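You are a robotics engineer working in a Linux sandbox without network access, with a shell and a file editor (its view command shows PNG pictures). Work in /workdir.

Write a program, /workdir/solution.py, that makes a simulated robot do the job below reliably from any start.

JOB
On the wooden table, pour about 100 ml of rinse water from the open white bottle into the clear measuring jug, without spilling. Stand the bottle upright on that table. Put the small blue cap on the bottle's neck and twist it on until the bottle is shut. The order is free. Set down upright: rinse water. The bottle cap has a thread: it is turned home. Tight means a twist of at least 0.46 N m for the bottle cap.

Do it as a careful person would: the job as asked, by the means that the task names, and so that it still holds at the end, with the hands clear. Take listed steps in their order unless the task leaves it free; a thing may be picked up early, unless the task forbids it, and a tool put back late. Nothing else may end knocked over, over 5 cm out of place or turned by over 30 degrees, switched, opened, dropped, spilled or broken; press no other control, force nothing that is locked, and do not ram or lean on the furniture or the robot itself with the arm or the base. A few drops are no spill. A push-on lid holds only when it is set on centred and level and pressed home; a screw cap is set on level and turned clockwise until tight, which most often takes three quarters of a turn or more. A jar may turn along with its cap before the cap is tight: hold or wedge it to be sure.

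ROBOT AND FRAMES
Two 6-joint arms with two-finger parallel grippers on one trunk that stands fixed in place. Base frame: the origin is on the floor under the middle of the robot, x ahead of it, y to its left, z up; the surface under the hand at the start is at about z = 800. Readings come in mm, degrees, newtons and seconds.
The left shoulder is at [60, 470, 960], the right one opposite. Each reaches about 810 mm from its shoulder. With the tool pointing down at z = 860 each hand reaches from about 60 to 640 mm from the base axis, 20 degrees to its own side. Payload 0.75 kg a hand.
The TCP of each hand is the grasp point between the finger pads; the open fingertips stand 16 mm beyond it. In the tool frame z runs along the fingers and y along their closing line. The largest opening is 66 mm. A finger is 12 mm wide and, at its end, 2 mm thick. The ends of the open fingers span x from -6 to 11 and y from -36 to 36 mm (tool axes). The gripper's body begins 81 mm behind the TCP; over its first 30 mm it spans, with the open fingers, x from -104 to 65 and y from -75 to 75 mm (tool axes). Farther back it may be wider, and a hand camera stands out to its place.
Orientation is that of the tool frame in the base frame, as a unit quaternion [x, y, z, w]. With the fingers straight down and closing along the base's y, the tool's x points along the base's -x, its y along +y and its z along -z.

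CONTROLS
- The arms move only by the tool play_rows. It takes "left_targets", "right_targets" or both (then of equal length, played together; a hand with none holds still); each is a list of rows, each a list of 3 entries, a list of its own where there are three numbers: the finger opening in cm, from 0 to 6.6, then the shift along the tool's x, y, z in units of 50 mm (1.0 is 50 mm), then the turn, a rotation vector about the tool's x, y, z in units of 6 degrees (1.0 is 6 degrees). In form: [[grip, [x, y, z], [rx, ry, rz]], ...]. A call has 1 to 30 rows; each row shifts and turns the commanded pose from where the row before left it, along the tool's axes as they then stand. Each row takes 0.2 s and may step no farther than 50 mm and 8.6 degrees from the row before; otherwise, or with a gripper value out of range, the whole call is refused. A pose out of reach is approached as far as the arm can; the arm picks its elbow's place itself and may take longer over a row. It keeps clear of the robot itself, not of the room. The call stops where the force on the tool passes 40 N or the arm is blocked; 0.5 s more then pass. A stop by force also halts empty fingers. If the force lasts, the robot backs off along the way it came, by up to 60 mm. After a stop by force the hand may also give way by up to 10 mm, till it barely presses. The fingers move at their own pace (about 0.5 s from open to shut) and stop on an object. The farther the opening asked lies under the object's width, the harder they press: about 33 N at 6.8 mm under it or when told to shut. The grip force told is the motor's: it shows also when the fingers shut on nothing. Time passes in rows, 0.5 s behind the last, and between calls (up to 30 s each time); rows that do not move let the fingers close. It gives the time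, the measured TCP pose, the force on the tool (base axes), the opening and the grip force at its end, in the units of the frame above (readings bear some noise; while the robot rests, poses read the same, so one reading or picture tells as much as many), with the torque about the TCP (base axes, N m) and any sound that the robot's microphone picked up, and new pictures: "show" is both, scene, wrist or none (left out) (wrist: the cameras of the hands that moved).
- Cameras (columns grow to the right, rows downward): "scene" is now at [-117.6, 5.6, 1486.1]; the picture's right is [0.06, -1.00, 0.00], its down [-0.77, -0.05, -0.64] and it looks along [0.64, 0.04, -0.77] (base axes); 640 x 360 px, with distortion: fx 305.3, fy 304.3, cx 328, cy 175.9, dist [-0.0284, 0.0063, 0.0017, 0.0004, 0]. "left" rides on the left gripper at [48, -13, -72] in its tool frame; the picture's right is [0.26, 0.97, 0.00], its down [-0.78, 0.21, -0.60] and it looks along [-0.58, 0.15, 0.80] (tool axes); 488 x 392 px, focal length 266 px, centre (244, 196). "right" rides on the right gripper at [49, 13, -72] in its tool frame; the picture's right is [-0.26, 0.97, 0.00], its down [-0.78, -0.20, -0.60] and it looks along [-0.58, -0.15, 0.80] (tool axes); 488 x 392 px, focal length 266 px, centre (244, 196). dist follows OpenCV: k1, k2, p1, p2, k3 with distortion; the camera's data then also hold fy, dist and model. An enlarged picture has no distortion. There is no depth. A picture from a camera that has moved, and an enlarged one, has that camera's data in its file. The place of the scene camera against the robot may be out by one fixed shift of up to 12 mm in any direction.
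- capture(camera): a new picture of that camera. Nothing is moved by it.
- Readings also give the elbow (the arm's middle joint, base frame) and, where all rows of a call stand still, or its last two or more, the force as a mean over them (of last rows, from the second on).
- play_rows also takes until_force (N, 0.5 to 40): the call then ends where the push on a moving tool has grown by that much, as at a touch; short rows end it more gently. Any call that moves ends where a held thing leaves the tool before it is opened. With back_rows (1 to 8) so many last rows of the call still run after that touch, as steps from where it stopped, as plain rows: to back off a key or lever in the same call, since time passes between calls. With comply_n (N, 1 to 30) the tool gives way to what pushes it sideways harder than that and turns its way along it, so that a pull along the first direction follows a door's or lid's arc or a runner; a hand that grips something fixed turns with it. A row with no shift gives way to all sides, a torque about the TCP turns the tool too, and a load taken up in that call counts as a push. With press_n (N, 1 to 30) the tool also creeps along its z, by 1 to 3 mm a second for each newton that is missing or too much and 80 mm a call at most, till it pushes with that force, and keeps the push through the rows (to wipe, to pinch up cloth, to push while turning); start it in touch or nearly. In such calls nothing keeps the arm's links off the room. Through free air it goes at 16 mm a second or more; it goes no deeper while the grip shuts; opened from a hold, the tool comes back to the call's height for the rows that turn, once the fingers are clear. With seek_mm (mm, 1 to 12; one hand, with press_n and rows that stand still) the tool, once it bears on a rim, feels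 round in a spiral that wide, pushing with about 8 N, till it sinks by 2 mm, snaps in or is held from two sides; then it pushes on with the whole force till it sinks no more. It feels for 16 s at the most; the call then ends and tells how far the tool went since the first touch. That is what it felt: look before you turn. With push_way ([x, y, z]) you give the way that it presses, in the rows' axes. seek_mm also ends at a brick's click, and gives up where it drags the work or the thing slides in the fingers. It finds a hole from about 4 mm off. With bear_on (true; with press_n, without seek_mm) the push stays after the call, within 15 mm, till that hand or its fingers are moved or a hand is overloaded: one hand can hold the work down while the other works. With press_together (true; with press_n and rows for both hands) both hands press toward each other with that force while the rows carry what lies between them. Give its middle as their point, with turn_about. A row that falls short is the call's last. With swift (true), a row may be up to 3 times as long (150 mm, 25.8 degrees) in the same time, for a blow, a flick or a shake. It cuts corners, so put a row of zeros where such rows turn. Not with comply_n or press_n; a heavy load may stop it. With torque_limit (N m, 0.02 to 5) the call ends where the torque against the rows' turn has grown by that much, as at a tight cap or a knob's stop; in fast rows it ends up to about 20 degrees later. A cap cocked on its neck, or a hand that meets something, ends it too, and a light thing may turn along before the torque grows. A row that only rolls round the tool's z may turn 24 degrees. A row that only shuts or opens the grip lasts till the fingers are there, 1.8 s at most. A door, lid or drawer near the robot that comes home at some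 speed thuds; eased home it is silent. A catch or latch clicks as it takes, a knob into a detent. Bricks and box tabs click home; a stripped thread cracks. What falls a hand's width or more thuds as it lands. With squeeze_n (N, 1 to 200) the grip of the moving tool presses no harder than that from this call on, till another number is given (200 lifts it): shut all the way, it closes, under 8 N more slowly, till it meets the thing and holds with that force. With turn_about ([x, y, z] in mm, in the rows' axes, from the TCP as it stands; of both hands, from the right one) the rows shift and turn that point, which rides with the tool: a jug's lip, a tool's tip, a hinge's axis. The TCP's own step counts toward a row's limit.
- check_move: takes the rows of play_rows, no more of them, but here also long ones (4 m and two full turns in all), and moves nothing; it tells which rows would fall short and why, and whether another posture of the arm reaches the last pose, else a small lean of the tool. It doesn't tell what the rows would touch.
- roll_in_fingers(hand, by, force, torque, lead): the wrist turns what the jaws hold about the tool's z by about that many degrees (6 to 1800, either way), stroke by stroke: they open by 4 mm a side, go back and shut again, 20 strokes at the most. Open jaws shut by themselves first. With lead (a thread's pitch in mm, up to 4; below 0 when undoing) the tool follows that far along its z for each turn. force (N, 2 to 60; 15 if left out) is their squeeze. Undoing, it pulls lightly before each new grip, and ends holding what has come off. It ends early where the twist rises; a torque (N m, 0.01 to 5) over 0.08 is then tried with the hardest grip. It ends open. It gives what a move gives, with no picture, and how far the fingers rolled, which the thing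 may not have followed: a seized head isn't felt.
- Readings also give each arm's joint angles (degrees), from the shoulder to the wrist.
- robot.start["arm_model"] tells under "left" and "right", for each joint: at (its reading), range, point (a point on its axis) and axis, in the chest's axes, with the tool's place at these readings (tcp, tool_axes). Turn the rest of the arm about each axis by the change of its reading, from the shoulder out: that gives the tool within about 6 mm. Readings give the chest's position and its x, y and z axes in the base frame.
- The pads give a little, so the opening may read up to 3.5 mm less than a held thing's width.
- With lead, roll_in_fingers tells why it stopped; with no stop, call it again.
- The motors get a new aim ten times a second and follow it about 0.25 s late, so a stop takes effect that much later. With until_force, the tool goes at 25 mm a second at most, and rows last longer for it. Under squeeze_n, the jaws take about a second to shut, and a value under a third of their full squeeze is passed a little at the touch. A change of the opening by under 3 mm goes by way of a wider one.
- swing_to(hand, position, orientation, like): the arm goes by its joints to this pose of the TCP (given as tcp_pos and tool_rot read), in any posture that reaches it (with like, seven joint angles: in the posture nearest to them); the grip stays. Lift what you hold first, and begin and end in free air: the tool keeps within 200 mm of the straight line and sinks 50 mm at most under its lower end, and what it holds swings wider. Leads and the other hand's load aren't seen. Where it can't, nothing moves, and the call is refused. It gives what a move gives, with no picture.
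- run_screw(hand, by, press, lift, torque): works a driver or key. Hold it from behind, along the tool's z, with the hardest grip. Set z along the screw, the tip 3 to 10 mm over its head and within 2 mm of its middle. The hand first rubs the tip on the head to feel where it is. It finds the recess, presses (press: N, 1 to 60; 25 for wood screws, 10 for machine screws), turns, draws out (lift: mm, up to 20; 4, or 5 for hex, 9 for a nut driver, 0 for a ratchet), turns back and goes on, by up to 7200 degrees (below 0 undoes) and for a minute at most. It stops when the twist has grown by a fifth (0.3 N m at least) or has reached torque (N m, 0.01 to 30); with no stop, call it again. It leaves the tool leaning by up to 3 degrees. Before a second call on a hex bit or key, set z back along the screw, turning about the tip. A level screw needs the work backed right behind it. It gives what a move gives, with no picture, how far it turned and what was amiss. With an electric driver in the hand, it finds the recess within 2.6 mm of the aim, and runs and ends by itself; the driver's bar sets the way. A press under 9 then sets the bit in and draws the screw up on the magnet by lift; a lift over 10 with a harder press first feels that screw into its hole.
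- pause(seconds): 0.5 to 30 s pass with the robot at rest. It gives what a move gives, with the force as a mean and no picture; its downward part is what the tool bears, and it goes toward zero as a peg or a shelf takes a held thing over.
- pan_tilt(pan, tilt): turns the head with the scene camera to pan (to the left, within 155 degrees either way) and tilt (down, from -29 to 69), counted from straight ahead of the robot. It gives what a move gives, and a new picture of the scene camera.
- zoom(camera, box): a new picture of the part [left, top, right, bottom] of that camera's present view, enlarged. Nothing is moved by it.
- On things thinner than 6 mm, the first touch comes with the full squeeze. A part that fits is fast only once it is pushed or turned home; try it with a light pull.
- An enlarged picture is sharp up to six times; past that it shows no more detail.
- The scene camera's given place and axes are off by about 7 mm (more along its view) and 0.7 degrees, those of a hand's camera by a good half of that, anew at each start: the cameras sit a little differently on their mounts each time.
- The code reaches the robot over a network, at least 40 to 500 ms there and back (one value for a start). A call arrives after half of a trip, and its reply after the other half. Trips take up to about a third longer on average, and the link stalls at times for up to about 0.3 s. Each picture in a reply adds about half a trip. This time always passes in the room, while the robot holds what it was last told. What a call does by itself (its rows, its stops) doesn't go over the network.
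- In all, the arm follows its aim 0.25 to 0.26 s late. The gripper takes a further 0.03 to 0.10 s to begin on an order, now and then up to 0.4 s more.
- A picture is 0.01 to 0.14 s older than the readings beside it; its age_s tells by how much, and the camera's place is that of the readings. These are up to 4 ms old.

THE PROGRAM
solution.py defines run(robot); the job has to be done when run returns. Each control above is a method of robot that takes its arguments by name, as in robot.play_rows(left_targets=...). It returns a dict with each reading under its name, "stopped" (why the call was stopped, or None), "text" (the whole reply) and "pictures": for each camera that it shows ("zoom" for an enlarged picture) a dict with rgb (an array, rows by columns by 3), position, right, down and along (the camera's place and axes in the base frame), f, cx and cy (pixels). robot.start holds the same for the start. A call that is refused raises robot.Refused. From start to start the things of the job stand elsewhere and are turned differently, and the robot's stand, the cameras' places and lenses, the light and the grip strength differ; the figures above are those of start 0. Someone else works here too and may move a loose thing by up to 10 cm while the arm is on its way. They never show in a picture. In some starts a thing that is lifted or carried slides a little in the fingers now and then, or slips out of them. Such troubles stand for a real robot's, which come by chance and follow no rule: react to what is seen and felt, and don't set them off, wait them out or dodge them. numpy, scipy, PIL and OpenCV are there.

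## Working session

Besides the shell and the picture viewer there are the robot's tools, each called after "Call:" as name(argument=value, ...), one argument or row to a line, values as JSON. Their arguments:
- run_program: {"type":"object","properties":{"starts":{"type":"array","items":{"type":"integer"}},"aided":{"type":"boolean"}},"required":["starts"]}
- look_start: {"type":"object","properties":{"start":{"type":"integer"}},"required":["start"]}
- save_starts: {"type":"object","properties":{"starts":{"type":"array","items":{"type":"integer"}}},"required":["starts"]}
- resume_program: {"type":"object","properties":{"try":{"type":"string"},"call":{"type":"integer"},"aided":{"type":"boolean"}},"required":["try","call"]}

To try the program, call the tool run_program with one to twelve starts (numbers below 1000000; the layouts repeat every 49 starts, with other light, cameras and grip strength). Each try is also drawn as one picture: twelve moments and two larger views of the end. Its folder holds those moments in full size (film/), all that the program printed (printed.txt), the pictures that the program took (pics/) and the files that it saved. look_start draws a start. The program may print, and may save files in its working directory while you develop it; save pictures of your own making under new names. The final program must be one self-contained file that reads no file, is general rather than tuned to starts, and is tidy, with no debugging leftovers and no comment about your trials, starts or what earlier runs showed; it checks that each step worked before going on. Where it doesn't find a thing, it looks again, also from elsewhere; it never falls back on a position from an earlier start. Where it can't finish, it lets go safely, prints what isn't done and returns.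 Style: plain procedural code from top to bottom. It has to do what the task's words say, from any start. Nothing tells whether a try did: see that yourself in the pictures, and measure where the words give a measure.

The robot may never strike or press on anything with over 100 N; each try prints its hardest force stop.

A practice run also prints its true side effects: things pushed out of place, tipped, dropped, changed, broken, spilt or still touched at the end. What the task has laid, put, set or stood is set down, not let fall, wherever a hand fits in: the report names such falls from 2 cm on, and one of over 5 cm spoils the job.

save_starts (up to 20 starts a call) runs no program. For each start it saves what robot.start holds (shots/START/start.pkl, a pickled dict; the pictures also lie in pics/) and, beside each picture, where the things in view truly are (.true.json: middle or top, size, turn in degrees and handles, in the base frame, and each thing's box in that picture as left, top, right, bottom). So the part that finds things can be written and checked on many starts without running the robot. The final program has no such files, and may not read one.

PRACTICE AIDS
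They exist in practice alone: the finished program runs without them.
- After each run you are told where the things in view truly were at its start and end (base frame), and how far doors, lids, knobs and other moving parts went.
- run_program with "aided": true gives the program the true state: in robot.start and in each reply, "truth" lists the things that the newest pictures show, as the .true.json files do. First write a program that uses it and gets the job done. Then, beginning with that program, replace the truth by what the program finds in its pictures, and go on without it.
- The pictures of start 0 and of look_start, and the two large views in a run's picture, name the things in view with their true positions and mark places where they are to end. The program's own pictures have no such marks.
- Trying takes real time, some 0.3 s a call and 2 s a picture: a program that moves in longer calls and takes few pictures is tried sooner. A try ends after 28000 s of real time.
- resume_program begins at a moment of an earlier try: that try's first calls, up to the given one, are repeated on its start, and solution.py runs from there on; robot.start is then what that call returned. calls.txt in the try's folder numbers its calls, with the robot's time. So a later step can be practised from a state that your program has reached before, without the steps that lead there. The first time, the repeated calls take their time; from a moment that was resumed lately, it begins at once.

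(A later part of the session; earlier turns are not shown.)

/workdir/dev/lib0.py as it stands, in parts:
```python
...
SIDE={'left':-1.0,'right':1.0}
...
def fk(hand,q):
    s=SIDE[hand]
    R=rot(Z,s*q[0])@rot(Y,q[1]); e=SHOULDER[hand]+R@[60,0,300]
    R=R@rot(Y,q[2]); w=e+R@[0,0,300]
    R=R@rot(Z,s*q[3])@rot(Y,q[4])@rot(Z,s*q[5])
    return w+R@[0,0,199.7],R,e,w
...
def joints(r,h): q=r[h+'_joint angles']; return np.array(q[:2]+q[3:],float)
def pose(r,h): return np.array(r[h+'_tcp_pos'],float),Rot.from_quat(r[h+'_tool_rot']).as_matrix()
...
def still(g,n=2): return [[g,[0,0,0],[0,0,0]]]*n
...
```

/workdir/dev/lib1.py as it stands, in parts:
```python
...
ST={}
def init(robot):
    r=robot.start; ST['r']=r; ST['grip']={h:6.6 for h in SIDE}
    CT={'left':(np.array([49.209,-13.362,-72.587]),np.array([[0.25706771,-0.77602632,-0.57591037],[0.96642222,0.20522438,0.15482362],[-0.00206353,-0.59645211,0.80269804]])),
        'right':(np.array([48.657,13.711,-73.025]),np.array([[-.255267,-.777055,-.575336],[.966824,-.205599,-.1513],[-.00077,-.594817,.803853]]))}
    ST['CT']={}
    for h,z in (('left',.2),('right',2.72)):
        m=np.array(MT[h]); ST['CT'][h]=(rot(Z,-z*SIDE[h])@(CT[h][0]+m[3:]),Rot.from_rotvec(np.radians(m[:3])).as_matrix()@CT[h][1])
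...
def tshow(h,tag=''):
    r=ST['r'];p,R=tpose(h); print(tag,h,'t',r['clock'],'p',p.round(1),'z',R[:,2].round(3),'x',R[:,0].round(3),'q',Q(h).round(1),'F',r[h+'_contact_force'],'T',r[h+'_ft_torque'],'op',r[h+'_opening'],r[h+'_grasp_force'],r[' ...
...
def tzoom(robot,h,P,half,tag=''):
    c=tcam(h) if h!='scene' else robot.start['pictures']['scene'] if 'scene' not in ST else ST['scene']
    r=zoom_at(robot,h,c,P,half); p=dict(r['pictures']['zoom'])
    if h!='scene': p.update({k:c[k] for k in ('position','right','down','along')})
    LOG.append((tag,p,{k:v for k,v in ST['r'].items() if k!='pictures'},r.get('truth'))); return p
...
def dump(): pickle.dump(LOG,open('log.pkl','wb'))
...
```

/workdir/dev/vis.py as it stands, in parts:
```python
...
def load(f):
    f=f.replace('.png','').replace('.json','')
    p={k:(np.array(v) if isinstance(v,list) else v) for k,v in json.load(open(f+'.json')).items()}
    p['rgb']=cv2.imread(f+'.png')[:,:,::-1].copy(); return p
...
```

```bash
cd /workdir && cat dev/reg.py dev/fit.py dev/ortho.py dev/vis.py dev/e3.py dev/lay.py dev/mont.py; tail -30 runs/014_start0/printed.txt; tail -12 runs/014_start0/calls.txt
```

```text
from ortho import *
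import time
STEP=2.0
def woodmask(im):
    f=cv2.GaussianBlur(im.astype(np.float32),(0,0),1)+1
    a=np.log(f[...,0]/f[...,1]); b=np.log(f[...,1]/f[...,2])
    return (a>0.0)&(a<0.6)&(b>0.1)&(b<0.8)&(f[...,1]>50)
def grain(im,ok):
    g=np.log(im[...,1].astype(np.float32)+5); w=ok.astype(np.float32)
    bl=lambda s: cv2.GaussianBlur(g*w,(0,0),s)/(cv2.GaussianBlur(w,(0,0),s)+1e-4)
    return np.clip((bl(1.0)-bl(7))*w,-.12,.12)
def match(Mg,Mok,Wg,Wok,search,half=22,stride=18):
    out=[];H,W=Mg.shape
    for i in range(half,H-half,stride):
        for j in range(half,W-half,stride):
            if Wok[i-half:i+half,j-half:j+half].mean()<0.93: continue
            i0,j0=max(0,i-half-search),max(0,j-half-search)
            S=Mg[i0:i+half+search,j0:j+half+search]
            if Mok[i0:i+half+search,j0:j+half+search].mean()<0.2: continue
            c=cv2.matchTemplate(S,Wg[i-half:i+half,j-half:j+half],cv2.TM_CCOEFF_NORMED)
            a,b=np.unravel_index(c.argmax(),c.shape)
            if c[a,b]<0.45 or not(0<a<c.shape[0]-1 and 0<b<c.shape[1]-1): continue
            da=(c[a-1,b]-c[a+1,b])/(2*(c[a-1,b]+c[a+1,b]-2*c[a,b])); db=(c[a,b-1]-c[a,b+1])/(2*(c[a,b-1]+c[a,b+1]-2*c[a,b]))
            out.append((i,j,i0+a+da+half,j0+b+db+half,c[a,b]))
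    return np.array(out).reshape(-1,5)
def world(ij): return np.c_[X0+(ij[:,0]-.5)*STEP,Y0+(ij[:,1]-.5)*STEP,np.full(len(ij),800.)]
def register(p,Mg,Mok,G):
    q=p
    for it,(search,tol) in enumerate([(60,6),(20,3),(6,1.5),(4,1)]):
        pb=dict(q); pb['rgb']=cv2.GaussianBlur(p['rgb'],(0,0),.7)
        im,ok=ortho(pb,G); d=G-q['position']; rr=np.linalg.norm(d,axis=2)
        ok&=woodmask(im)&(rr*rr/np.abs(d[...,2])/q['f']<9)
        m=match(Mg,Mok,grain(im,ok),ok,search)
        if len(m)<6: return None,len(m),0,None
        U=proj(q,world(m[:,:2])); P=world(m[:,2:4])
        K=np.array([[q['f'],0,q['cx']],[0,q['f'],q['cy']],[0,0,1]])
        Hm,inl=cv2.findHomography(P[:,:2],U,cv2.RANSAC,tol)
        if Hm is None: return None,len(m),0,None
        inl=inl[:,0]>0
        s=least_squares(lambda x:np.r_[(proj(moved(q,x),P[inl])-U[inl]).ravel(),x[:3]*3,x[3:]/100],np.zeros(6),x_scale=[.01]*3+[5]*3)
        q=moved(q,s.x)
    return q,inl.sum(),np.sqrt(np.mean(s.fun**2)),(P[inl],U[inl])
def edges(M,G,T):
    # table edge points in an ortho picture
    g=M.astype(np.float32); f=cv2.GaussianBlur(g[...,0]-g[...,2]*0.0,(0,0),1); b=cv2.GaussianBlur(g[...,2],(0,0),1); pts=[]
    for side,(ax,val,rng,img,sg) in enumerate([(0,T[0]-650,(T[1]-400,T[1]+400),f,1),(0,T[0]+650,(T[1]-400,T[1]+400),f,-1),(1,T[1]-440,(T[0]-600,T[0]+600),f,1),(1,T[1]+440,(T[0]-600,T[0]+600),b,-1)]):
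        for t in np.arange(*rng,10):
            c=int(val-(X0,Y0)[ax]); k=int(t-(Y0,X0)[ax])
            line=img[c-30:c+30,k] if ax==0 else img[k,c-30:c+30]
            if len(line)<60: continue
            d=np.diff(line)*sg; a=d.argmax()
            if 0<a<len(d)-1:
                v=c-30+a+.5+(d[a-1]-d[a+1])/(2*(d[a-1]+d[a+1]-2*d[a]))+(X0,Y0)[ax]
                pts.append((side,)+((v,k+Y0) if ax==0 else (k+X0,v)))
    return np.array(pts)
def hit(p,U,z=800):
    d=np.outer((U[:,0]-p['cx'])/p['f'],p['right'])+np.outer((U[:,1]-p['cy'])/p['f'],p['down'])+p['along']
    return p['position']+d*((z-p['position'][2])/d[:,2])[:,None]
def build(log):
    tiles=[r['pictures']['zoom'] for t,r in log if t=='tile']; T=[t for k,r in log if k=='scene' for t in r['truth'] if 'top' in t][0]['top']
    def mk(x,step):
        G=grid(step); M=np.zeros(G.shape,np.uint8)
        for p in tiles:
            im,ok=ortho(moved(p,x),G); M[ok]=im[ok]
        return M,G
    M,G=mk(np.zeros(6),1); e=edges(M,G,T); U=proj(tiles[0],np.c_[e[:,1:],np.full(len(e),800)]); sd=e[:,0].astype(int)
    def res(x):
        P=hit(moved(tiles[0],x[:6]),U); v=np.array([T[0]-x[6],T[0]+x[6],T[1]-x[7],T[1]+x[7]])
        return np.r_[P[np.arange(len(P)),sd//2]-v[sd],x[3:6]/7,x[:3]/.012,(x[6]-650)*W_,(x[7]-440)*W_]
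    for W_ in (0,3):
        s=least_squares(res,np.r_[np.zeros(6),650,440],loss='soft_l1',f_scale=.5); print('scene fix',np.degrees(s.x[:3]).round(2),s.x[3:].round(1),np.median(abs(s.fun)))
    M,G=mk(s.x[:6],1); M=cv2.GaussianBlur(M,(0,0),.8)[::2,::2]; G=grid(2)
    ok=woodmask(M)&(abs(G[...,0]-T[0])<645)&(abs(G[...,1]-T[1])<435)
    return grain(M,ok),ok,G
if __name__=='__main__':
    import sys
    log=pickle.load(open(sys.argv[1]+'/log.pkl','rb')); Mg,Mok,G=build(log); out=[]
    for tag,r in log:
        for h in SIDE:
            if tag in (h,'start'):
                p=r['pictures'][h]; t0=time.time(); q,n,e,pu=register(p,Mg,Mok,G)
                if q is None: print(h,'fail',n); continue
                A=lambda c:np.array([c['right'],c['down'],c['along']]).T
                dR=A(q)@np.linalg.inv(A(p)); t,R=pose(r,h); tt=q['position']+dR@(t-p['position'])
                print(h,joints(r,h).round(),n,round(e,2),'dtcp',(tt-t).round(),'drot',np.degrees(Rot.from_matrix(dR).as_rotvec()).round(1))
                out.append(dict(h=h,q=joints(r,h),t=t,R=R,p={k:v for k,v in p.items() if k!='rgb'},true={k:v for k,v in q.items() if k!='rgb'},n=n,e=e,pu=pu,F=r[h+'_contact_force'],T=r[h+'_ft_torque']))
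    pickle.dump(out,open(sys.argv[1]+'/reg.pkl','wb'))
from reg import *
import sys
D=pickle.load(open(sys.argv[1]+'/reg.pkl','rb')); log=pickle.load(open(sys.argv[1]+'/log.pkl','rb'))
CT={h:cam_in_tool(log[0][1],h) for h in SIDE}
sc=[r for t,r in log if t=='tile'][0]['pictures']['zoom']
def frames(h,q):
    s=SIDE[h]; o=SHOULDER[h]
    R1=rot(Z,s*q[0]); R2=R1@rot(Y,q[1]); e=o+R2@[60,0,300]; R3=R2@rot(Y,q[2]); w=e+R3@[0,0,300]; R4=R3@rot(Z,s*q[3]); R5=R4@rot(Y,q[4]); R6=R5@rot(Z,s*q[5])
    return [(o,s*Z),(o,R1[:,1]),(e,R2[:,1]),(w,s*R3[:,2]),(w,R4[:,1]),(w,s*R5[:,2])],e,w,R6
def torques(h,q):
    F,e,w,R=frames(h,q); o=SHOULDER[h]
    masses=[(1,(o+e)/2,1.2),(2,(e+w)/2,1.0),(3,w,.5),(5,w+R[:,2]*90,.7)]
    return np.array([sum(np.cross(c-F[j][0],[0,0,-9.81e-3*m])@F[j][1] for k,c,m in masses if k>=j) for j in range(6)])
for d in D: d['tau']=torques(d['h'],d['q']); d['pu']=(d['pu'][0][::6],d['pu'][1][::6]); d['us']=proj(sc,d['pu'][0])
def unpack(x,spec):
    o={};i=0
    for k,n,s in spec: o[k]=x[i:i+n]*s;i+=n
    return o
def camera(d,P):
    h=d['h']; g=lambda k,n:P.get(k+h,np.zeros(n))
    dq=g('dq',6)+g('k',6)*d['tau']+g('b',6)*np.tanh(d['tau']/.1)+g('sc',6)*d['q']/100
    p0,R0=fk(h,d['q'])[:2]; p,R=fk(h,d['q']+dq)[:2]
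    dR=R@R0.T; p=d['t']+p-p0; R=dR@d['R']
    b=g('base',6); Rb=Rot.from_rotvec(np.radians(b[:3])).as_matrix(); p=SHOULDER[h]+Rb@(p-SHOULDER[h])+b[3:]; R=Rb@R
    m=g('mount',6); A=R@Rot.from_rotvec(np.radians(m[:3])).as_matrix()@CT[h][1]
    return dict(d['p'],position=p+R@(CT[h][0]+m[3:]),right=A[:,0],down=A[:,1],along=A[:,2])
def fit(spec):
    def res(x):
        P=unpack(x,spec); s=moved(sc,np.r_[np.radians(P['scene'][:3]),P['scene'][3:]])
        return np.concatenate([(proj(camera(d,P),hit(s,d['us']))-d['pu'][1]).ravel() for d in D]+[x*.5])
    s=least_squares(res,np.zeros(sum(n for k,n,_ in spec)),max_nfev=12); P=unpack(s.x,spec)
    print('rms',np.sqrt(np.mean(s.fun**2)).round(2))
    for k,v in P.items(): print('  ',k,v.round(2))
    return P
base=[('scene',6,np.array([1,1,1,7,7,7]))]
def per(k,s): return [(k+h,6,np.array(s)) for h in SIDE]
if __name__=='__main__':
  m=per('mount',[1,1,1,8,8,8]); dq=per('dq',[3]*6); k=per('k',[.3,.3,.3,1,1,1])
  fit(base+m+dq); fit(base+m+dq+k); fit(base+m+dq+k+per('base',[1,1,1,10,10,10]));  fit(base+m+dq+k+per('base',[1,1,1,10,10,10])+per('b',[.3]*6)+per('sc',[.5]*6))
from vis import *
from scipy.optimize import least_squares
X0,X1,Y0,Y1=150,1600,-480,750
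def grid(step=1.0):
    xs=np.arange(X0,X1,step); ys=np.arange(Y0,Y1,step)
    G=np.stack(np.meshgrid(xs,ys,indexing='ij'),-1); return np.dstack([G,np.full(G.shape[:2],800.)])
def ortho(p,G):
    u=proj(p,G).astype(np.float32); front=((G-p['position'])@p['along'])>20
    im=cv2.remap(p['rgb'],u[...,0]-.5,u[...,1]-.5,cv2.INTER_LINEAR)
    h,w=p['rgb'].shape[:2]
    ok=front&(u[...,0]>2)&(u[...,0]<w-2)&(u[...,1]>2)&(u[...,1]<h-2)
    return im,ok
def moved(p,x):
    R=Rot.from_rotvec(x[:3]).as_matrix(); q=dict(p)
    q['position']=p['position']+x[3:]
    for k in ('right','down','along'): q[k]=R@p[k]
    return q
if __name__=='__main__':
    log=pickle.load(open('runs/008_start0/log.pkl','rb')); G=grid()
    M=np.zeros(G.shape,np.uint8)
    for tag,r in log:
        if tag=='tile':
            im,ok=ortho(r['pictures']['zoom'],G); M[ok]=im[ok]; print(r['pictures']['zoom']['f'])
    cv2.rectangle(M,(-370-Y0,230-X0),(470-Y0,1470-X0),(0,255,0),1)
    w=[r for t,r in log if t=='right'][3]['pictures']['right']
    im,ok=ortho(w,G); im[~ok]=0
    save([cv2.resize(i[::-1,::-1],None,fx=.6,fy=.6,interpolation=cv2.INTER_AREA) for i in (M,im)])
import json,numpy as np,cv2
exec(open('/workdir/dev/lib0.py').read())
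def load(f):
    f=f.replace('.png','').replace('.json','')
    p={k:(np.array(v) if isinstance(v,list) else v) for k,v in json.load(open(f+'.json')).items()}
    p['rgb']=cv2.imread(f+'.png')[:,:,::-1].copy(); return p
def circ(c,r,n=60,R=np.eye(3)):
    a=np.linspace(0,2*np.pi,n); return np.array(c)+(np.c_[np.cos(a),np.sin(a),0*a]*r)@R.T
def draw(im,p,P,col=(0,255,0),s=1):
    u=(proj(p,P))*s; cv2.polylines(im,[np.round(u*16).astype(np.int32)],False,col,1,cv2.LINE_AA,4)
def save(ims,name='/workdir/dev/m.png',cols=3):
    w=max(i.shape[1] for i in ims);h=max(i.shape[0] for i in ims);rows=(len(ims)+cols-1)//cols
    W=np.zeros((h*rows,w*min(cols,len(ims)),3),np.uint8)
    for k,i in enumerate(ims): W[k//cols*h:k//cols*h+i.shape[0],k%cols*w:k%cols*w+i.shape[1]]=i
    cv2.imwrite(name,W[:,:,::-1])
def run(robot):
    r=robot.start; CT={h:cam_in_tool(r,h) for h in SIDE}; log=[]
    def keep(r,tag): log.append((tag,r))
    keep(r,'start')
    park={h:ik(h,np.array([300,-470*SIDE[h],1160.]),down_R(0))[0] for h in SIDE}
    for h in SIDE: r=play(robot,h,glide_rows(h,joints(r,h),park[h],6.6))
    r=robot.pan_tilt(pan=5,tilt=45); keep(r,'scene'); c=r['pictures']['scene']
    T=[t for t in r['truth'] if 'top' in t][0]['top']
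    u=proj(c,[[T[0]+a*620,T[1]+b*420,800] for a in(-1,1) for b in (-1,1)]); lo=u.min(0)-8; hi=u.max(0)+8
    for i in range(2):
        for j in range(3):
            w=(hi-lo)/[2,3]; b=np.r_[lo+w*[i,j]-3,lo+w*[i+1,j+1]+3]
            keep(robot.zoom(camera='scene',box=[int(x) for x in np.clip(b,0,[640,360,640,360])]),'tile')
    rng=np.random.default_rng(1)
    for h in ['right','left']:
        n=0;Q=[]
        while len(Q)<22:
            q=rng.uniform([10,-20,20,-100,-70,-170],[65,50,130,100,115,170])
            p,R,e,w=fk(h,q); cp=p+R@CT[h][0]; al=R@CT[h][1][:,2]
            if p[2]<1090 or p[2]>1200 or w[2]<1090 or al[2]>-0.55 or p[0]<260 or (p-R[:,0]*104-R[:,2]*95)[2]<1050: continue
            g=cp+al*(800-cp[2])/al[2]
            if not(T[0]-520<g[0]<T[0]+50 and abs(g[1]-T[1])<270) or -SIDE[h]*p[1]<-150: continue
            Q.append(q)
        cur=joints(r,h)
        while Q:
            k=int(np.argmin([np.abs(q-cur).sum() for q in Q])); q=Q.pop(k)
            lowest=min(fk(h,cur+(q-cur)*t)[0][2] for t in np.linspace(0,1,20))
            if lowest<1070:
                mid=(cur+q)/2; mid[1]-=20
                r=play(robot,h,glide_rows(h,cur,mid,6.6)); cur=joints(r,h)
            r=play(robot,h,glide_rows(h,cur,q,6.6)+still(6.6,3),show='wrist'); cur=joints(r,h)
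            print(h,(cur-q).round(1))
            keep(r,h)
        r=play(robot,h,glide_rows(h,cur,park[h]+[0,-15,0,0,0,0],6.6))
    pickle.dump(log,open('log.pkl','wb'))
import json,glob,pickle
import numpy as np
def truth(s):
    T={}
    for c in ['scene','left','right']:
        d=json.load(open(f'/workdir/shots/{s}/pics/000_{c}.true.json'))
        for t in d['things']:
            T[t['name']]=t
    return T
if __name__=='__main__':
  for s in range(60):
    T=truth(s); d=pickle.load(open(f'/workdir/shots/{s}/start.pkl','rb'))
    b=T.get('rinse water bottle',{}); j=T.get('measuring jug',{}); c=T.get('bottle cap',{}); t=T.get('ring stand',{})
    print(s,'B',b.get('centre'),b.get('size'),'J',j.get('centre'),j.get('yaw'),j.get('size'),'C',c.get('centre'),'T',t.get('top'),d['head pan, tilt'],[k for k in T if k not in('rinse water bottle','measuring jug','bottle cap','ring stand')])
import sys
from PIL import Image
def mont(files,out,cols=3,scale=1.0):
    ims=[Image.open(f).convert('RGB') for f in files]
    ims=[i.resize((int(i.width*scale),int(i.height*scale))) if scale!=1 else i for i in ims]
    w=max(i.width for i in ims);h=max(i.height for i in ims)
    rows=(len(ims)+cols-1)//cols
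    W=Image.new('RGB',(w*cols,h*rows))
    for k,i in enumerate(ims): W.paste(i,((k%cols)*w,(k//cols)*h))
    W.save(out)
if __name__=='__main__':
    mont(sys.argv[3:],'/workdir/dev/m.png',int(sys.argv[1]),float(sys.argv[2]))
  settle left [ 0.8 -0.   1.6] [-0.1 -0.3 -0.4]
  settle left [ 0.6 -0.7  2.2] [-0.1 -0.1  0.2]
  settle left [-0.1  1.1 -4.2] [ 0.5  0.3 -0. ]
  settle left [ 0.4 -1.   1.5] [ 0.1 -0.3 -0.1]
  settle left [-0.8 -1.6  0.6] [-0.3  0.1 -0.2]
  settle left [-1.4  0.3 -0.3] [0.1 0.1 0.1]
  settle left [-1.9  0.6 -0.7] [-0.   0.3  0.1]
cap t 74.1 tcp [419.3 179.9 820.2] obj in tool [ 0.  -2.1 12.2] tilt 0 yaw -90.0 tooltilt 89.8 op 36.3 33.4 None 
cap t 80.4 tcp [ 328.2  300.2 1062.7] obj in tool [ 0.2 -0.2 15.7] tilt 4 yaw -143.0 tooltilt 89.5 op 36.0 32.9 None 
lift t 82.2 tcp [462.8  35.5 988.2] obj in tool [-78.2  -1.5   2.9] tilt 1 yaw -25.0 tooltilt 2.4 op 30.2 33.4 None 
carry t 90.8 tcp [371.4  79.4 987.9] obj in tool [-83.9  -2.5   3.3] tilt 2 yaw -20.0 tooltilt 0.3 op 28.8 32.8 None 
down t 93.1 tcp [368.8  81.3 978.4] obj in tool [-83.5  -0.7   2.4] tilt 3 yaw -20.0 tooltilt 0.9 op 28.8 32.7 None 
open t 94.7 tcp [368.9  80.9 978.2] obj in tool [-84.3  -2.1   6.4] tilt 0 yaw -20.0 tooltilt 0.9 op 65.7 0.1 None 
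wall 60.51371145248413
  settle right [  1.8  -2.2 -10.5] [-0.8  0.4  0. ]
  settle right [ 2.2 -2.7 -3.6] [-0.5  0.5 -0.2]
  settle right [-1.4  1.2  1.2] [ 0.2 -0.  -0.2]
  settle right [-2.9  2.   1.7] [ 0.1 -0.4  0.3]
  settle right [0.6 0.  1.6] [ 0.2 -0.1  0. ]
low t 102.5 tcp [368.5  88.9 949.2] obj in tool [-55.2   0.5   0.2] tilt 0 yaw -20.0 tooltilt 0.0 op 65.7 0.1 None 
hold t 104.2 tcp [368.9  89.2 951. ] obj in tool [-57.   -1.1  -0.7] tilt 0 yaw -19.0 tooltilt 0.4 op 49.4 32.9 None 
hold t 107.0 tcp [369.2  89.5 951.4] obj in tool [-57.4  -1.2  -1. ] tilt 0 yaw -19.0 tooltilt 0.3 op 49.4 32.8 None 
  settle left [  1.2  -2.3 -16. ] [-1.3 -0.2 -0. ]
  settle left [-0.4  0.8  1.8] [-0.5  0.2 -0. ]
  settle left [0.3 0.8 1.6] [-0.1 -0.  -0. ]
  settle left [1.3 0.1 1.5] [-0.2 -0.2 -0. ]
  settle left [-0.7 -0.7 -0.6] [-0.1  0.   0.4]
cap t 117.2 tcp [ 367.5   88.9 1016.4] obj in tool [-0.4 -0.9 14.4] tilt 10 yaw -153.0 tooltilt 89.9 op 36.0 32.7 None 
 t 117.2 tcp [369.1  89.5 951. ] obj in tool [-57.   -1.5   0. ] tilt 0 yaw -19.0 tooltilt 0.3 op 49.2 33.0 None 
wall 86.72033047676086
57 101.5 s play_rows
58 102.5 s play_rows
59 104.2 s play_rows
60 107.0 s pause
61 111.0 s play_rows
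62 112.1 s play_rows
63 113.1 s play_rows
64 114.2 s play_rows
65 115.2 s play_rows
66 116.3 s play_rows
67 117.2 s play_rows
68 117.5 s capture
```

```bash
cd /workdir && cat > dev/e9.py <<'E'
import time
def st(tag):
    r=ST['r']
    print('==',tag,r['text'][:0]); tshow('left'); tshow('right')
    for t in r.get('truth',[]):
        if 'bottle' in t['name']: print('   ',t)
def run(robot):
    init(robot); ST['grip']={'left':0,'right':0}; h='left'
    ST['scene']=robot.capture(camera='scene')['pictures']['scene']
    B=np.array([368.,90,990])
    st('begin'); tzoom(robot,'scene',B,45); tzoom(robot,'right',B,40); robot.capture(camera='left')
    ST['r']=robot.play_rows(left_targets=still(0,8),press_n=5); print(ST['r']['text']); st('pressed'); tzoom(robot,'scene',B,45)
    ST['r']=robot.play_rows(left_targets=still(0,8),press_n=10,seek_mm=4); print(ST['r']['text']); st('seek'); tzoom(robot,'scene',B,45); robot.capture(camera='left')
    for i in range(3):
        ST['r']=robot.roll_in_fingers(hand='left',by=360,force=20,torque=0.6,lead=3); print(ST['r']['text']); 
        ST['r']['truth']=robot.capture(camera='left')['truth']; st('roll'); tzoom(robot,'scene',B,45)
    dump()
E
cat dev/lib0.py dev/lib1.py dev/e9.py > solution.py
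```

```text
(no output)
```

Call:
resume_program(
  try="runs/014_start0",
  call=68,
  aided=true,
)

```text
start 0: the program ran to its end; ended at 275 s after 18 calls; force stops 0; side effects: water bottle is still touched; picture: runs/015_start0/film.png
truly, at the start (base frame, mm): rinse water bottle middle [464.0, 37.0, 894.0], turned -25.0 degrees; measuring jug middle [719.0, -169.0, 872.0], turned -81.0 degrees; ring stand top [850.0, 50.0, 800.0], turned -90.0 degrees; bottle cap middle [420.0, 180.0, 808.0], turned -90.0 degrees
truly, at the end (base frame, mm): rinse water bottle middle [369.0, 90.0, 894.0], turned -18.0 degrees; measuring jug middle [719.0, -169.0, 872.0], turned -81.0 degrees; ring stand top [850.0, 50.0, 800.0], turned -90.0 degrees; bottle cap middle [370.0, 90.0, 986.0], turned -6.0 degrees
0.0], [0.0, 0.0, 1.0]]
head pan, tilt: [3.6, 50.4]
fingers rolled: 3.0
strokes: 3
stopped: the arm has no room for the strokes
== roll 
 left t 222.9 p [372.8  86.3 987.6] z [ 0.068 -0.034 -0.997] x [ 0.666 -0.743  0.071] q [  51.6   25.2   68.5   -1.9   82.4 -176.3] F [0.8, 1.7, 0.7] T [-0.03, 0.07, 0.02] op 34.2 18.9 the arm has no room for the strokes []
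 right t 222.9 p [369.2  89.6 956.2] z [0.307 0.952 0.018] x [-0.019 -0.013  1.   ] q [  56.1   37.4   96.8  -22.   -47.4 -165.2] F [0.1, -0.3, -0.1] T [-0.09, -0.17, -0.01] op 45.1 28.6 the arm has no room for the strokes []
    {'name': 'rinse water bottle', 'centre': [369.0, 90.0, 894.0], 'size': [72.0, 72.0, 188.0], 'yaw': -18.0, 'tilt': 1, 'foot_top_z': [800.0, 989.0]}
    {'name': 'bottle cap', 'centre': [368.0, 92.0, 990.0], 'size': [38.0, 38.0, 16.0], 'yaw': 53.0, 'tilt': 23, 'foot_top_z': [973.0, 1007.0]}
clock: 274.7
left_tcp_pos: [373.1, 87.1, 974.9]
left_tool_rot: [0.918, -0.393, 0.047, -0.006]
left_contact_force: [-0.3, 2.8, 4.1]
left_mean force: [-2.53, 5.95, 3.7]
left_ft_torque: [-0.01, -0.03, 0.21]
left_opening: 44.1
left_grasp_force: 17.7
left_joint angles: [52.0, 25.1, 0.0, 71.2, -3.3, 79.3, -173.9]
left_elbow: [170.8, 328.1, 1204.8]
right_tcp_pos: [412.2, 64.8, 956.8]
right_tool_rot: [0.598, 0.372, 0.602, -0.376]
right_contact_force: [-0.1, -0.5, 0.4]
right_mean force: [-0.35, -1.09, 0.41]
right_ft_torque: [0.08, -0.33, -0.16]
right_opening: 44.7
right_grasp_force: 27.8
right_joint angles: [53.4, 36.9, 0.0, 97.3, -14.8, -45.6, -169.3]
right_elbow: [196.0, -286.9, 1164.4]
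chest position: [-0.2, -0.0, 959.9]
chest axes: [[1.0, 0.0, 0.0001], [0.0, 1.0, 0.0], [-0.0001, 0.0, 1.0]]
head pan, tilt: [3.6, 50.4]
fingers rolled: 52.0
strokes: 1
stopped: the grip shut on nothing
== roll 
 left t 274.7 p [374.9  90.2 974.7] z [ 0.078 -0.013 -0.997] x [ 0.681 -0.73   0.063] q [  51.6   25.5   70.5   -3.1   80.6 -174.9] F [-0.3, 2.8, 4.1] T [-0.01, -0.03, 0.21] op 44.1 17.7 the grip shut on nothing []
 right t 274.7 p [369.2  89.3 955.5] z [0.308 0.951 0.016] x [-0.015 -0.012  1.   ] q [  56.1   37.4   96.9  -21.9  -47.4 -165.1] F [-0.1, -0.5, 0.4] T [0.08, -0.33, -0.16] op 44.7 27.8 the grip shut on nothing []
    {'name': 'rinse water bottle', 'centre': [369.0, 90.0, 894.0], 'size': [72.0, 72.0, 188.0], 'yaw': -18.0, 'tilt': 1, 'foot_top_z': [800.0, 989.0]}
    {'name': 'bottle cap', 'centre': [370.0, 90.0, 986.0], 'size': [38.0, 38.0, 16.0], 'yaw': -6.0, 'tilt': 1, 'foot_top_z': [978.0, 995.0]}
```

```bash
cd /workdir && grep -v -E "^(left_|right_|chest|head|clock)" runs/015_start0/printed.txt | cut -c1-260; ls runs/015_start0/pics; cat runs/015_start0/calls.txt | tail -20
```

```text
== begin 
 left t 116.6 p [ 368.2   89.8 1015.6] z [-0.002  0.001 -1.   ] x [-0.63   0.777  0.002] q [51.  27.2 59.8  0.  93.1 -0. ] F [9.2, -10.5, 1.2] T [0.34, 0.14, -0.02] op 36.1 33.1 None []
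 right t 116.6 p [368.7  89.7 952.7] z [0.308 0.951 0.006] x [-0.007 -0.005  1.   ] q [  56.2   37.5   96.9  -21.9  -46.9 -164.8] F [0.7, 2.0, 0.1] T [0.18, -0.07, -0.03] op 48.1 30.0 None []
    {'name': 'rinse water bottle', 'centre': [368.0, 90.0, 894.0], 'size': [72.0, 72.0, 188.0], 'yaw': -18.0, 'tilt': 0, 'foot_top_z': [800.0, 988.0]}
    {'name': 'bottle cap', 'centre': [368.0, 88.0, 1004.0], 'size': [38.0, 38.0, 16.0], 'yaw': -161.0, 'tilt': 1, 'foot_top_z': [996.0, 1012.0]}
left joints allow a turn about the tool's z of: [170.0, -170.0]
== pressed 
 left t 119.9 p [ 368.6   89.2 1007.9] z [ 0.012 -0.016 -1.   ] x [-0.629  0.777 -0.02 ] q [51.  26.2 62.9  0.  89.8 -0. ] F [12.8, -15.2, 13.7] T [0.47, 0.3, -0.04] op 36.1 33.2 None []
 right t 119.9 p [368.7  89.7 952.7] z [0.308 0.951 0.006] x [-0.007 -0.005  1.   ] q [  56.2   37.5   96.9  -21.9  -46.9 -164.8] F [-0.4, 0.7, 0.1] T [0.12, -0.09, -0.01] op 48.1 30.5 None []
    {'name': 'rinse water bottle', 'centre': [368.0, 90.0, 894.0], 'size': [72.0, 72.0, 188.0], 'yaw': -18.0, 'tilt': 0, 'foot_top_z': [800.0, 988.0]}
    {'name': 'bottle cap', 'centre': [369.0, 87.0, 997.0], 'size': [38.0, 38.0, 16.0], 'yaw': -161.0, 'tilt': 1, 'foot_top_z': [988.0, 1005.0]}
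left joints allow a turn about the tool's z of: [170.0, -170.0]
the left tool went since the first touch: [4.0, -1.0, -6.1]
stopped in row 8 (left hand): it sank and bears again, or is held from two sides; the commanded pose is now the measured one
== seek 
 left t 132.1 p [ 372.4   87.6 1002.5] z [ 0.058 -0.064 -0.996] x [-0.619  0.781 -0.086] q [50.9 24.  67.6 -0.3 83.4 -0.7] F [1.3, -0.6, 1.6] T [-0.17, 0.07, 0.0] op 36.5 32.8 stopped in row 8 (left hand): it sank and bears again, or is held from two sides; th
 right t 132.1 p [369.7  89.5 955.2] z [0.309 0.951 0.013] x [-0.003 -0.013  1.   ] q [  56.1   37.4   96.8  -21.9  -47.1 -164.4] F [-3.0, -2.8, 2.1] T [-0.45, 0.19, -0.01] op 46.0 31.3 stopped in row 8 (left hand): it sank and bears again, or is held from two
    {'name': 'rinse water bottle', 'centre': [369.0, 90.0, 894.0], 'size': [72.0, 72.0, 188.0], 'yaw': -18.0, 'tilt': 1, 'foot_top_z': [800.0, 989.0]}
    {'name': 'bottle cap', 'centre': [372.0, 87.0, 991.0], 'size': [38.0, 38.0, 16.0], 'yaw': -159.0, 'tilt': 18, 'foot_top_z': [976.0, 1006.0]}
fingers rolled: 153.0
strokes: 5
== roll 
 left t 196.9 p [373.8  83.6 986.7] z [ 0.064 -0.055 -0.996] x [ 0.671 -0.737  0.084] q [  51.3   25.2   68.7   -0.9   81.4 -176.3] F [3.1, -3.1, 5.1] T [0.12, 0.19, 0.05] op 65.8 0.1 None []
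 right t 196.9 p [369.4  89.6 956.2] z [0.308 0.951 0.018] x [-0.018 -0.013  1.   ] q [  56.1   37.4   96.8  -21.9  -47.4 -165.2] F [0.5, 0.2, 0.2] T [-0.07, -0.18, 0.0] op 45.1 28.9 None []
    {'name': 'rinse water bottle', 'centre': [369.0, 90.0, 894.0], 'size': [72.0, 72.0, 188.0], 'yaw': -18.0, 'tilt': 1, 'foot_top_z': [800.0, 989.0]}
    {'name': 'bottle cap', 'centre': [368.0, 92.0, 990.0], 'size': [38.0, 38.0, 16.0], 'yaw': 55.0, 'tilt': 24, 'foot_top_z': [974.0, 1006.0]}
fingers rolled: 3.0
strokes: 3
stopped: the arm has no room for the strokes
== roll 
 left t 222.9 p [372.8  86.3 987.6] z [ 0.068 -0.034 -0.997] x [ 0.666 -0.743  0.071] q [  51.6   25.2   68.5   -1.9   82.4 -176.3] F [0.8, 1.7, 0.7] T [-0.03, 0.07, 0.02] op 34.2 18.9 the arm has no room for the strokes []
 right t 222.9 p [369.2  89.6 956.2] z [0.307 0.952 0.018] x [-0.019 -0.013  1.   ] q [  56.1   37.4   96.8  -22.   -47.4 -165.2] F [0.1, -0.3, -0.1] T [-0.09, -0.17, -0.01] op 45.1 28.6 the arm has no room for the strokes []
    {'name': 'rinse water bottle', 'centre': [369.0, 90.0, 894.0], 'size': [72.0, 72.0, 188.0], 'yaw': -18.0, 'tilt': 1, 'foot_top_z': [800.0, 989.0]}
    {'name': 'bottle cap', 'centre': [368.0, 92.0, 990.0], 'size': [38.0, 38.0, 16.0], 'yaw': 53.0, 'tilt': 23, 'foot_top_z': [973.0, 1007.0]}
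fingers rolled: 52.0
strokes: 1
stopped: the grip shut on nothing
== roll 
 left t 274.7 p [374.9  90.2 974.7] z [ 0.078 -0.013 -0.997] x [ 0.681 -0.73   0.063] q [  51.6   25.5   70.5   -3.1   80.6 -174.9] F [-0.3, 2.8, 4.1] T [-0.01, -0.03, 0.21] op 44.1 17.7 the grip shut on nothing []
 right t 274.7 p [369.2  89.3 955.5] z [0.308 0.951 0.016] x [-0.015 -0.012  1.   ] q [  56.1   37.4   96.9  -21.9  -47.4 -165.1] F [-0.1, -0.5, 0.4] T [0.08, -0.33, -0.16] op 44.7 27.8 the grip shut on nothing []
    {'name': 'rinse water bottle', 'centre': [369.0, 90.0, 894.0], 'size': [72.0, 72.0, 188.0], 'yaw': -18.0, 'tilt': 1, 'foot_top_z': [800.0, 989.0]}
    {'name': 'bottle cap', 'centre': [370.0, 90.0, 986.0], 'size': [38.0, 38.0, 16.0], 'yaw': -6.0, 'tilt': 1, 'foot_top_z': [978.0, 995.0]}
089_right.json
089_right.png
090_scene.json
090_scene.png
091_zoom.json
091_zoom.png
092_zoom.json
092_zoom.png
093_left.json
093_left.png
095_zoom.json
095_zoom.png
098_zoom.json
098_zoom.png
099_left.json
099_left.png
102_left.json
102_left.png
103_zoom.json
103_zoom.png
106_left.json
106_left.png
107_zoom.json
107_zoom.png
110_left.json
110_left.png
111_zoom.json
111_zoom.png
67 116.3 s play_rows
68 116.6 s capture
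69 116.8 s capture
70 117.1 s zoom
71 117.3 s zoom
72 117.5 s capture
73 119.9 s play_rows
74 120.0 s zoom
75 132.1 s play_rows
76 132.2 s zoom
77 132.4 s capture
78 196.9 s roll_in_fingers
79 197.0 s capture
80 197.2 s zoom
81 222.9 s roll_in_fingers
82 223.1 s capture
83 223.3 s zoom
84 274.7 s roll_in_fingers
85 274.9 s capture
86 275.1 s zoom
```

```bash
cd /workdir && python3 dev/mont.py 3 0.9 runs/015_start0/pics/{091_zoom,092_zoom,093_left,095_zoom,098_zoom,099_left,103_zoom,107_zoom,111_zoom}.png
```

```text
(no output)
```

View /workdir/dev/m.png

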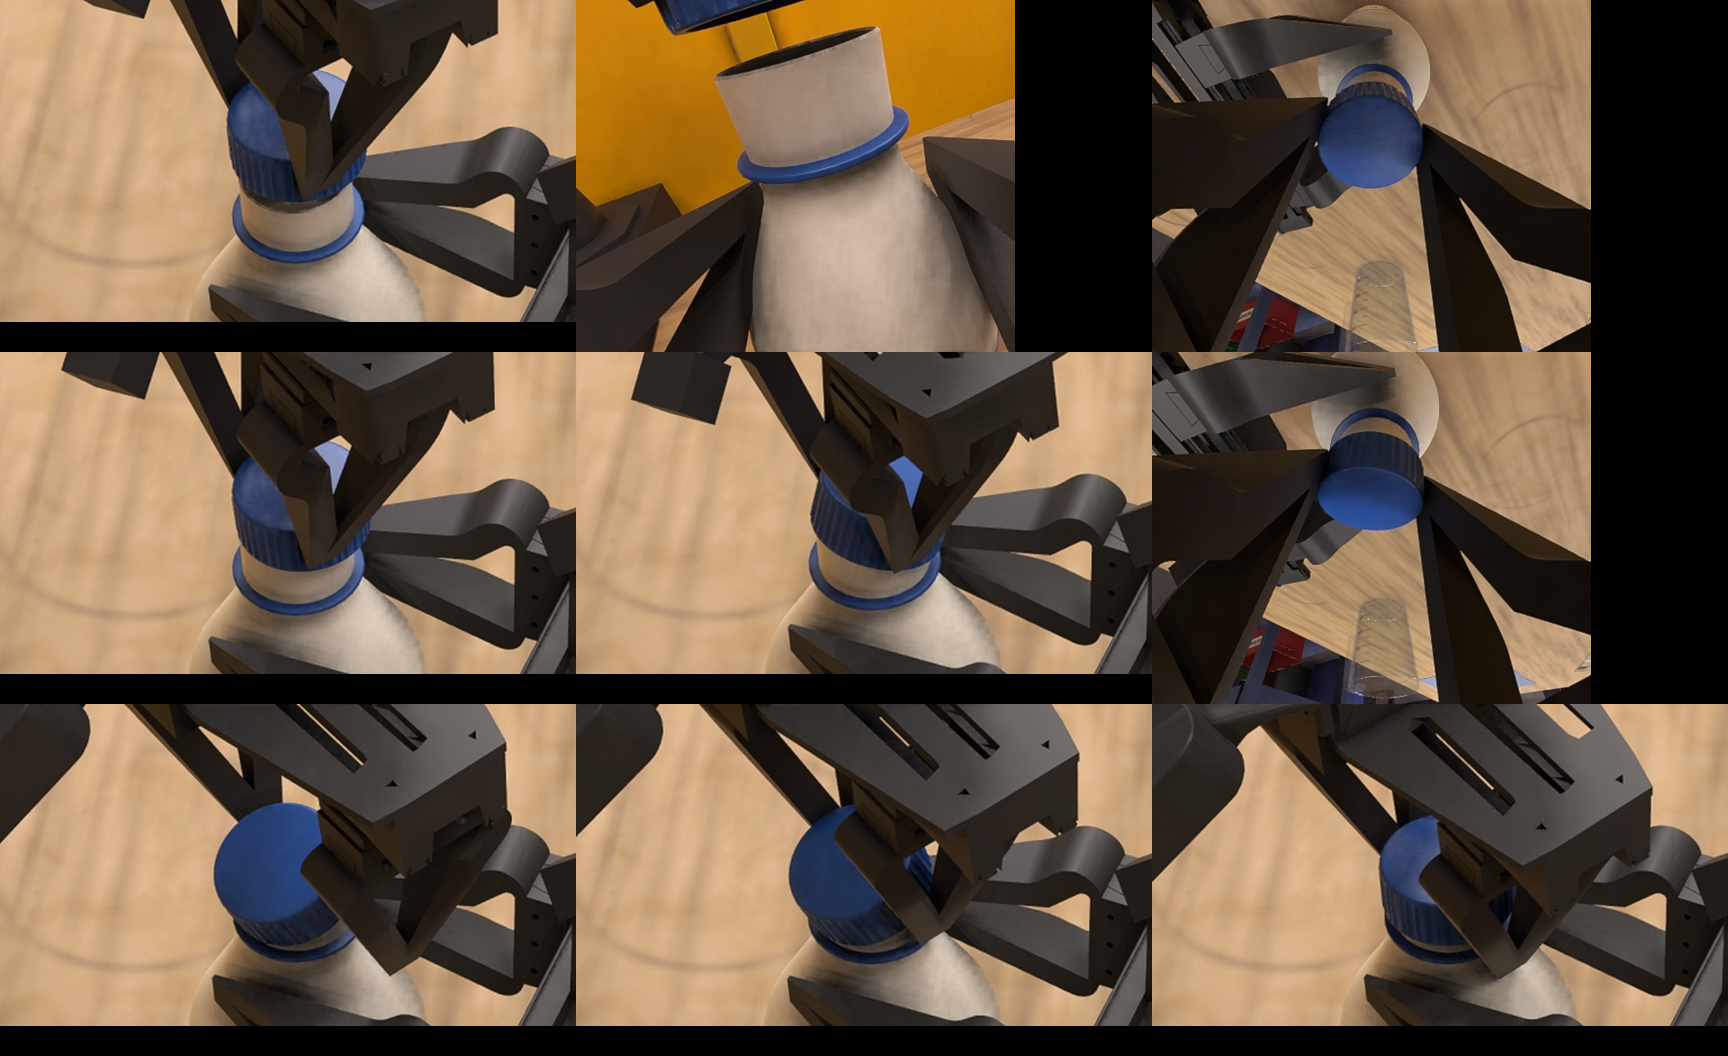

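```bash
cd /workdir && cat > dev/t2.py <<'E'
from vis import *
from scipy.optimize import least_squares
log=pickle.load(open('/workdir/runs/008_start0/log.pkl','rb'))
r=log[0][1]
print(r.keys()); print(r['arm_model']); print({k:v for k,v in log[10][1]['pictures']['right'].items() if k!='rgb'})
for tag,r in log[8::4]:
    h=tag
    if h not in SIDE: continue
    q=joints(r,h); p,R=pose(r,h); e=np.array(r[h+'_elbow'])
    def res(x):
        P,M,E,W=fk(h,x); return np.r_[x-q,P-p,E-e,np.degrees(Rot.from_matrix(M@R.T).as_rotvec())]
    s=least_squares(res,q); print(h,s.fun.round(2),r['chest position'],r['chest axes'][2])
E
cd dev && python3 t2.py
```

```text
dict_keys(['stopped', 'text', 'clock', 'left_tcp_pos', 'left_tool_rot', 'left_contact_force', 'left_ft_torque', 'left_opening', 'left_grasp_force', 'left_joint angles', 'left_elbow', 'right_tcp_pos', 'right_tool_rot', 'right_contact_force', 'right_ft_torque', 'right_opening', 'right_grasp_force', 'right_joint angles', 'right_elbow', 'chest position', 'chest axes', 'head pan, tilt', 'truth', 'pictures', 'arm_model'])
{'left': {'at': [59.5, 11.51, 0.0, 57.03, 0.1, 112.03, 59.43], 'range': [[-175.0, 175.0], [-104.0, 70.0], [0.0, 0.0], [2.0, 178.0], [-175.0, 175.0], [-105.0, 126.0], [-175.0, 175.0]], 'point': [[60.0, 470.0, -48.0], [60.0, 470.0, 0.0], [60.0, 470.0, 0.0], [120.0, 368.1, 282.1], [214.5, 207.7, 355.2], [261.7, 127.5, 391.8], [261.0, 128.4, 287.1]], 'axis': [[0.0, 0.0, -1.0], [0.8617, 0.5075, 0.0], [0.0, 0.0, 0.0], [0.8617, 0.5075, 0.0], [-0.4723, 0.8019, -0.3658], [0.862, 0.5069, -0.0017], [0.0065, -0.0077, 0.9999]], 'slides': [False, False, False, False, False, False, False], 'tcp': [260.5, 129.1, 192.1], 'tool_axes': [[-1.0, 0.0011, 0.0057], [0.0011, 1.0, 0.0077], [-0.0057, 0.0077, -1.0]]}, 'right': {'at': [59.68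, 14.01, 0.0, 53.51, 0.28, 113.09, 59.59], 'range': [[-175.0, 175.0], [-104.0, 70.0], [0.0, 0.0], [2.0, 178.0], [-175.0, 175.0], [-105.0, 126.0], [-175.0, 175.0]], 'point': [[60.0, -470.0, -48.1], [60.0, -470.0, 0.0], [60.0, -470.0, 0.0], [125.8, -357.5, 276.7], [219.1, -197.9, 353.2], [265.8, -118.2, 391.4], [264.8, -118.9, 286.7]], 'axis': [[0.0, 0.0, 1.0], [-0.8632, 0.5049, 0.0], [0.0, 0.0, 0.0], [-0.8632, 0.5049, 0.0], [0.4665, 0.7976, 0.3825], [-0.8641, 0.5033, 0.0045], [-0.0092, -0.0068, -0.9999]], 'slides': [False, False, False, False, False, False, False], 'tcp': [264.0, -119.6, 191.7], 'tool_axes': [[-1.0, -0.0026, 0.0084], [-0.0026, 1.0, -0.0068], [-0.0084, -0.0068, -0.9999]]}}
{'position': array([ 497.7, -396.7, 1196.4]), 'right': array([-0.9515,  0.2307, -0.2039]), 'down': array([0.0683, 0.8039, 0.5909]), 'along': array([ 0.3003,  0.5482, -0.7806]), 'f': 265.8, 'cx': 244.0, 'cy': 196.0, 'age_s': 0.053}
right [-0.08 -0.33  0.52  0.09 -0.33 -0.02 -0.03 -0.16  0.13  0.13  0.44 -0.08
  0.15  0.01 -0.04] [-0.1, -0.0, 959.9] [0.0, 0.0, 1.0]
right [-0.02 -0.   -0.04 -0.01  0.17 -0.03  0.12  0.08 -0.02 -0.16 -0.27  1.87
 -0.02  0.08  0.  ] [-0.1, -0.0, 959.9] [0.0, 0.0, 1.0]
right [ 0.05 -0.16  0.2  -0.17 -0.04  0.09 -0.48 -0.17  0.09  1.1  -0.04  0.21
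 -0.02 -0.07  0.09] [-0.1, -0.0, 959.9] [0.0, 0.0, 1.0]
right [-0.11  0.28 -0.45  0.06  0.66 -0.05  0.47  0.39 -0.17 -0.44 -0.09  2.01
 -0.13  0.36  0.36] [-0.1, -0.0, 959.9] [0.0, 0.0, 1.0]
right [-0.02  0.21 -0.09  0.02  0.17  0.01  0.98  0.41 -0.29 -0.44 -1.35 -0.78
 -0.09  0.15  0.02] [-0.1, -0.0, 959.9] [0.0, 0.0, 1.0]
right [-0.02 -0.32  0.48  0.05 -0.35 -0.04 -0.24 -0.38  0.15  0.77  1.    0.57
  0.03 -0.05 -0.19] [-0.1, -0.0, 959.9] [0.0, 0.0, 1.0]
left [-0.23  0.04  0.15  0.63  0.03 -0.02  0.34  0.25  0.06 -0.31 -1.07  0.5
 -0.25  0.39 -0.1 ] [-0.1, -0.0, 959.9] [0.0, 0.0, 1.0]
left [-0.1  -0.24  0.35  0.25 -0.24 -0.1  -0.34  0.59  0.21 -0.35 -2.16  0.73
 -0.23 -0.09 -0.01] [-0.1, -0.0, 959.9] [0.0, 0.0, 1.0]
left [-0.23  0.06 -0.03  0.7   0.15 -0.25  0.12  0.42  0.01 -0.32 -1.61  0.34
 -0.42  0.2  -0.14] [-0.1, -0.0, 959.9] [0.0, 0.0, 1.0]
left [-0.21 -0.13  0.09  0.35 -0.09 -0.05  0.15  0.15  0.02 -1.34 -0.81 -1.17
 -0.22  0.23 -0.  ] [-0.1, -0.0, 959.9] [0.0, 0.0, 1.0]
left [-0.09  0.13  0.    0.02 -0.15  0.03  0.53 -0.55 -0.22  0.58  2.24 -0.61
 -0.02  0.   -0.14] [-0.1, -0.0, 959.9] [0.0, 0.0, 1.0]
```

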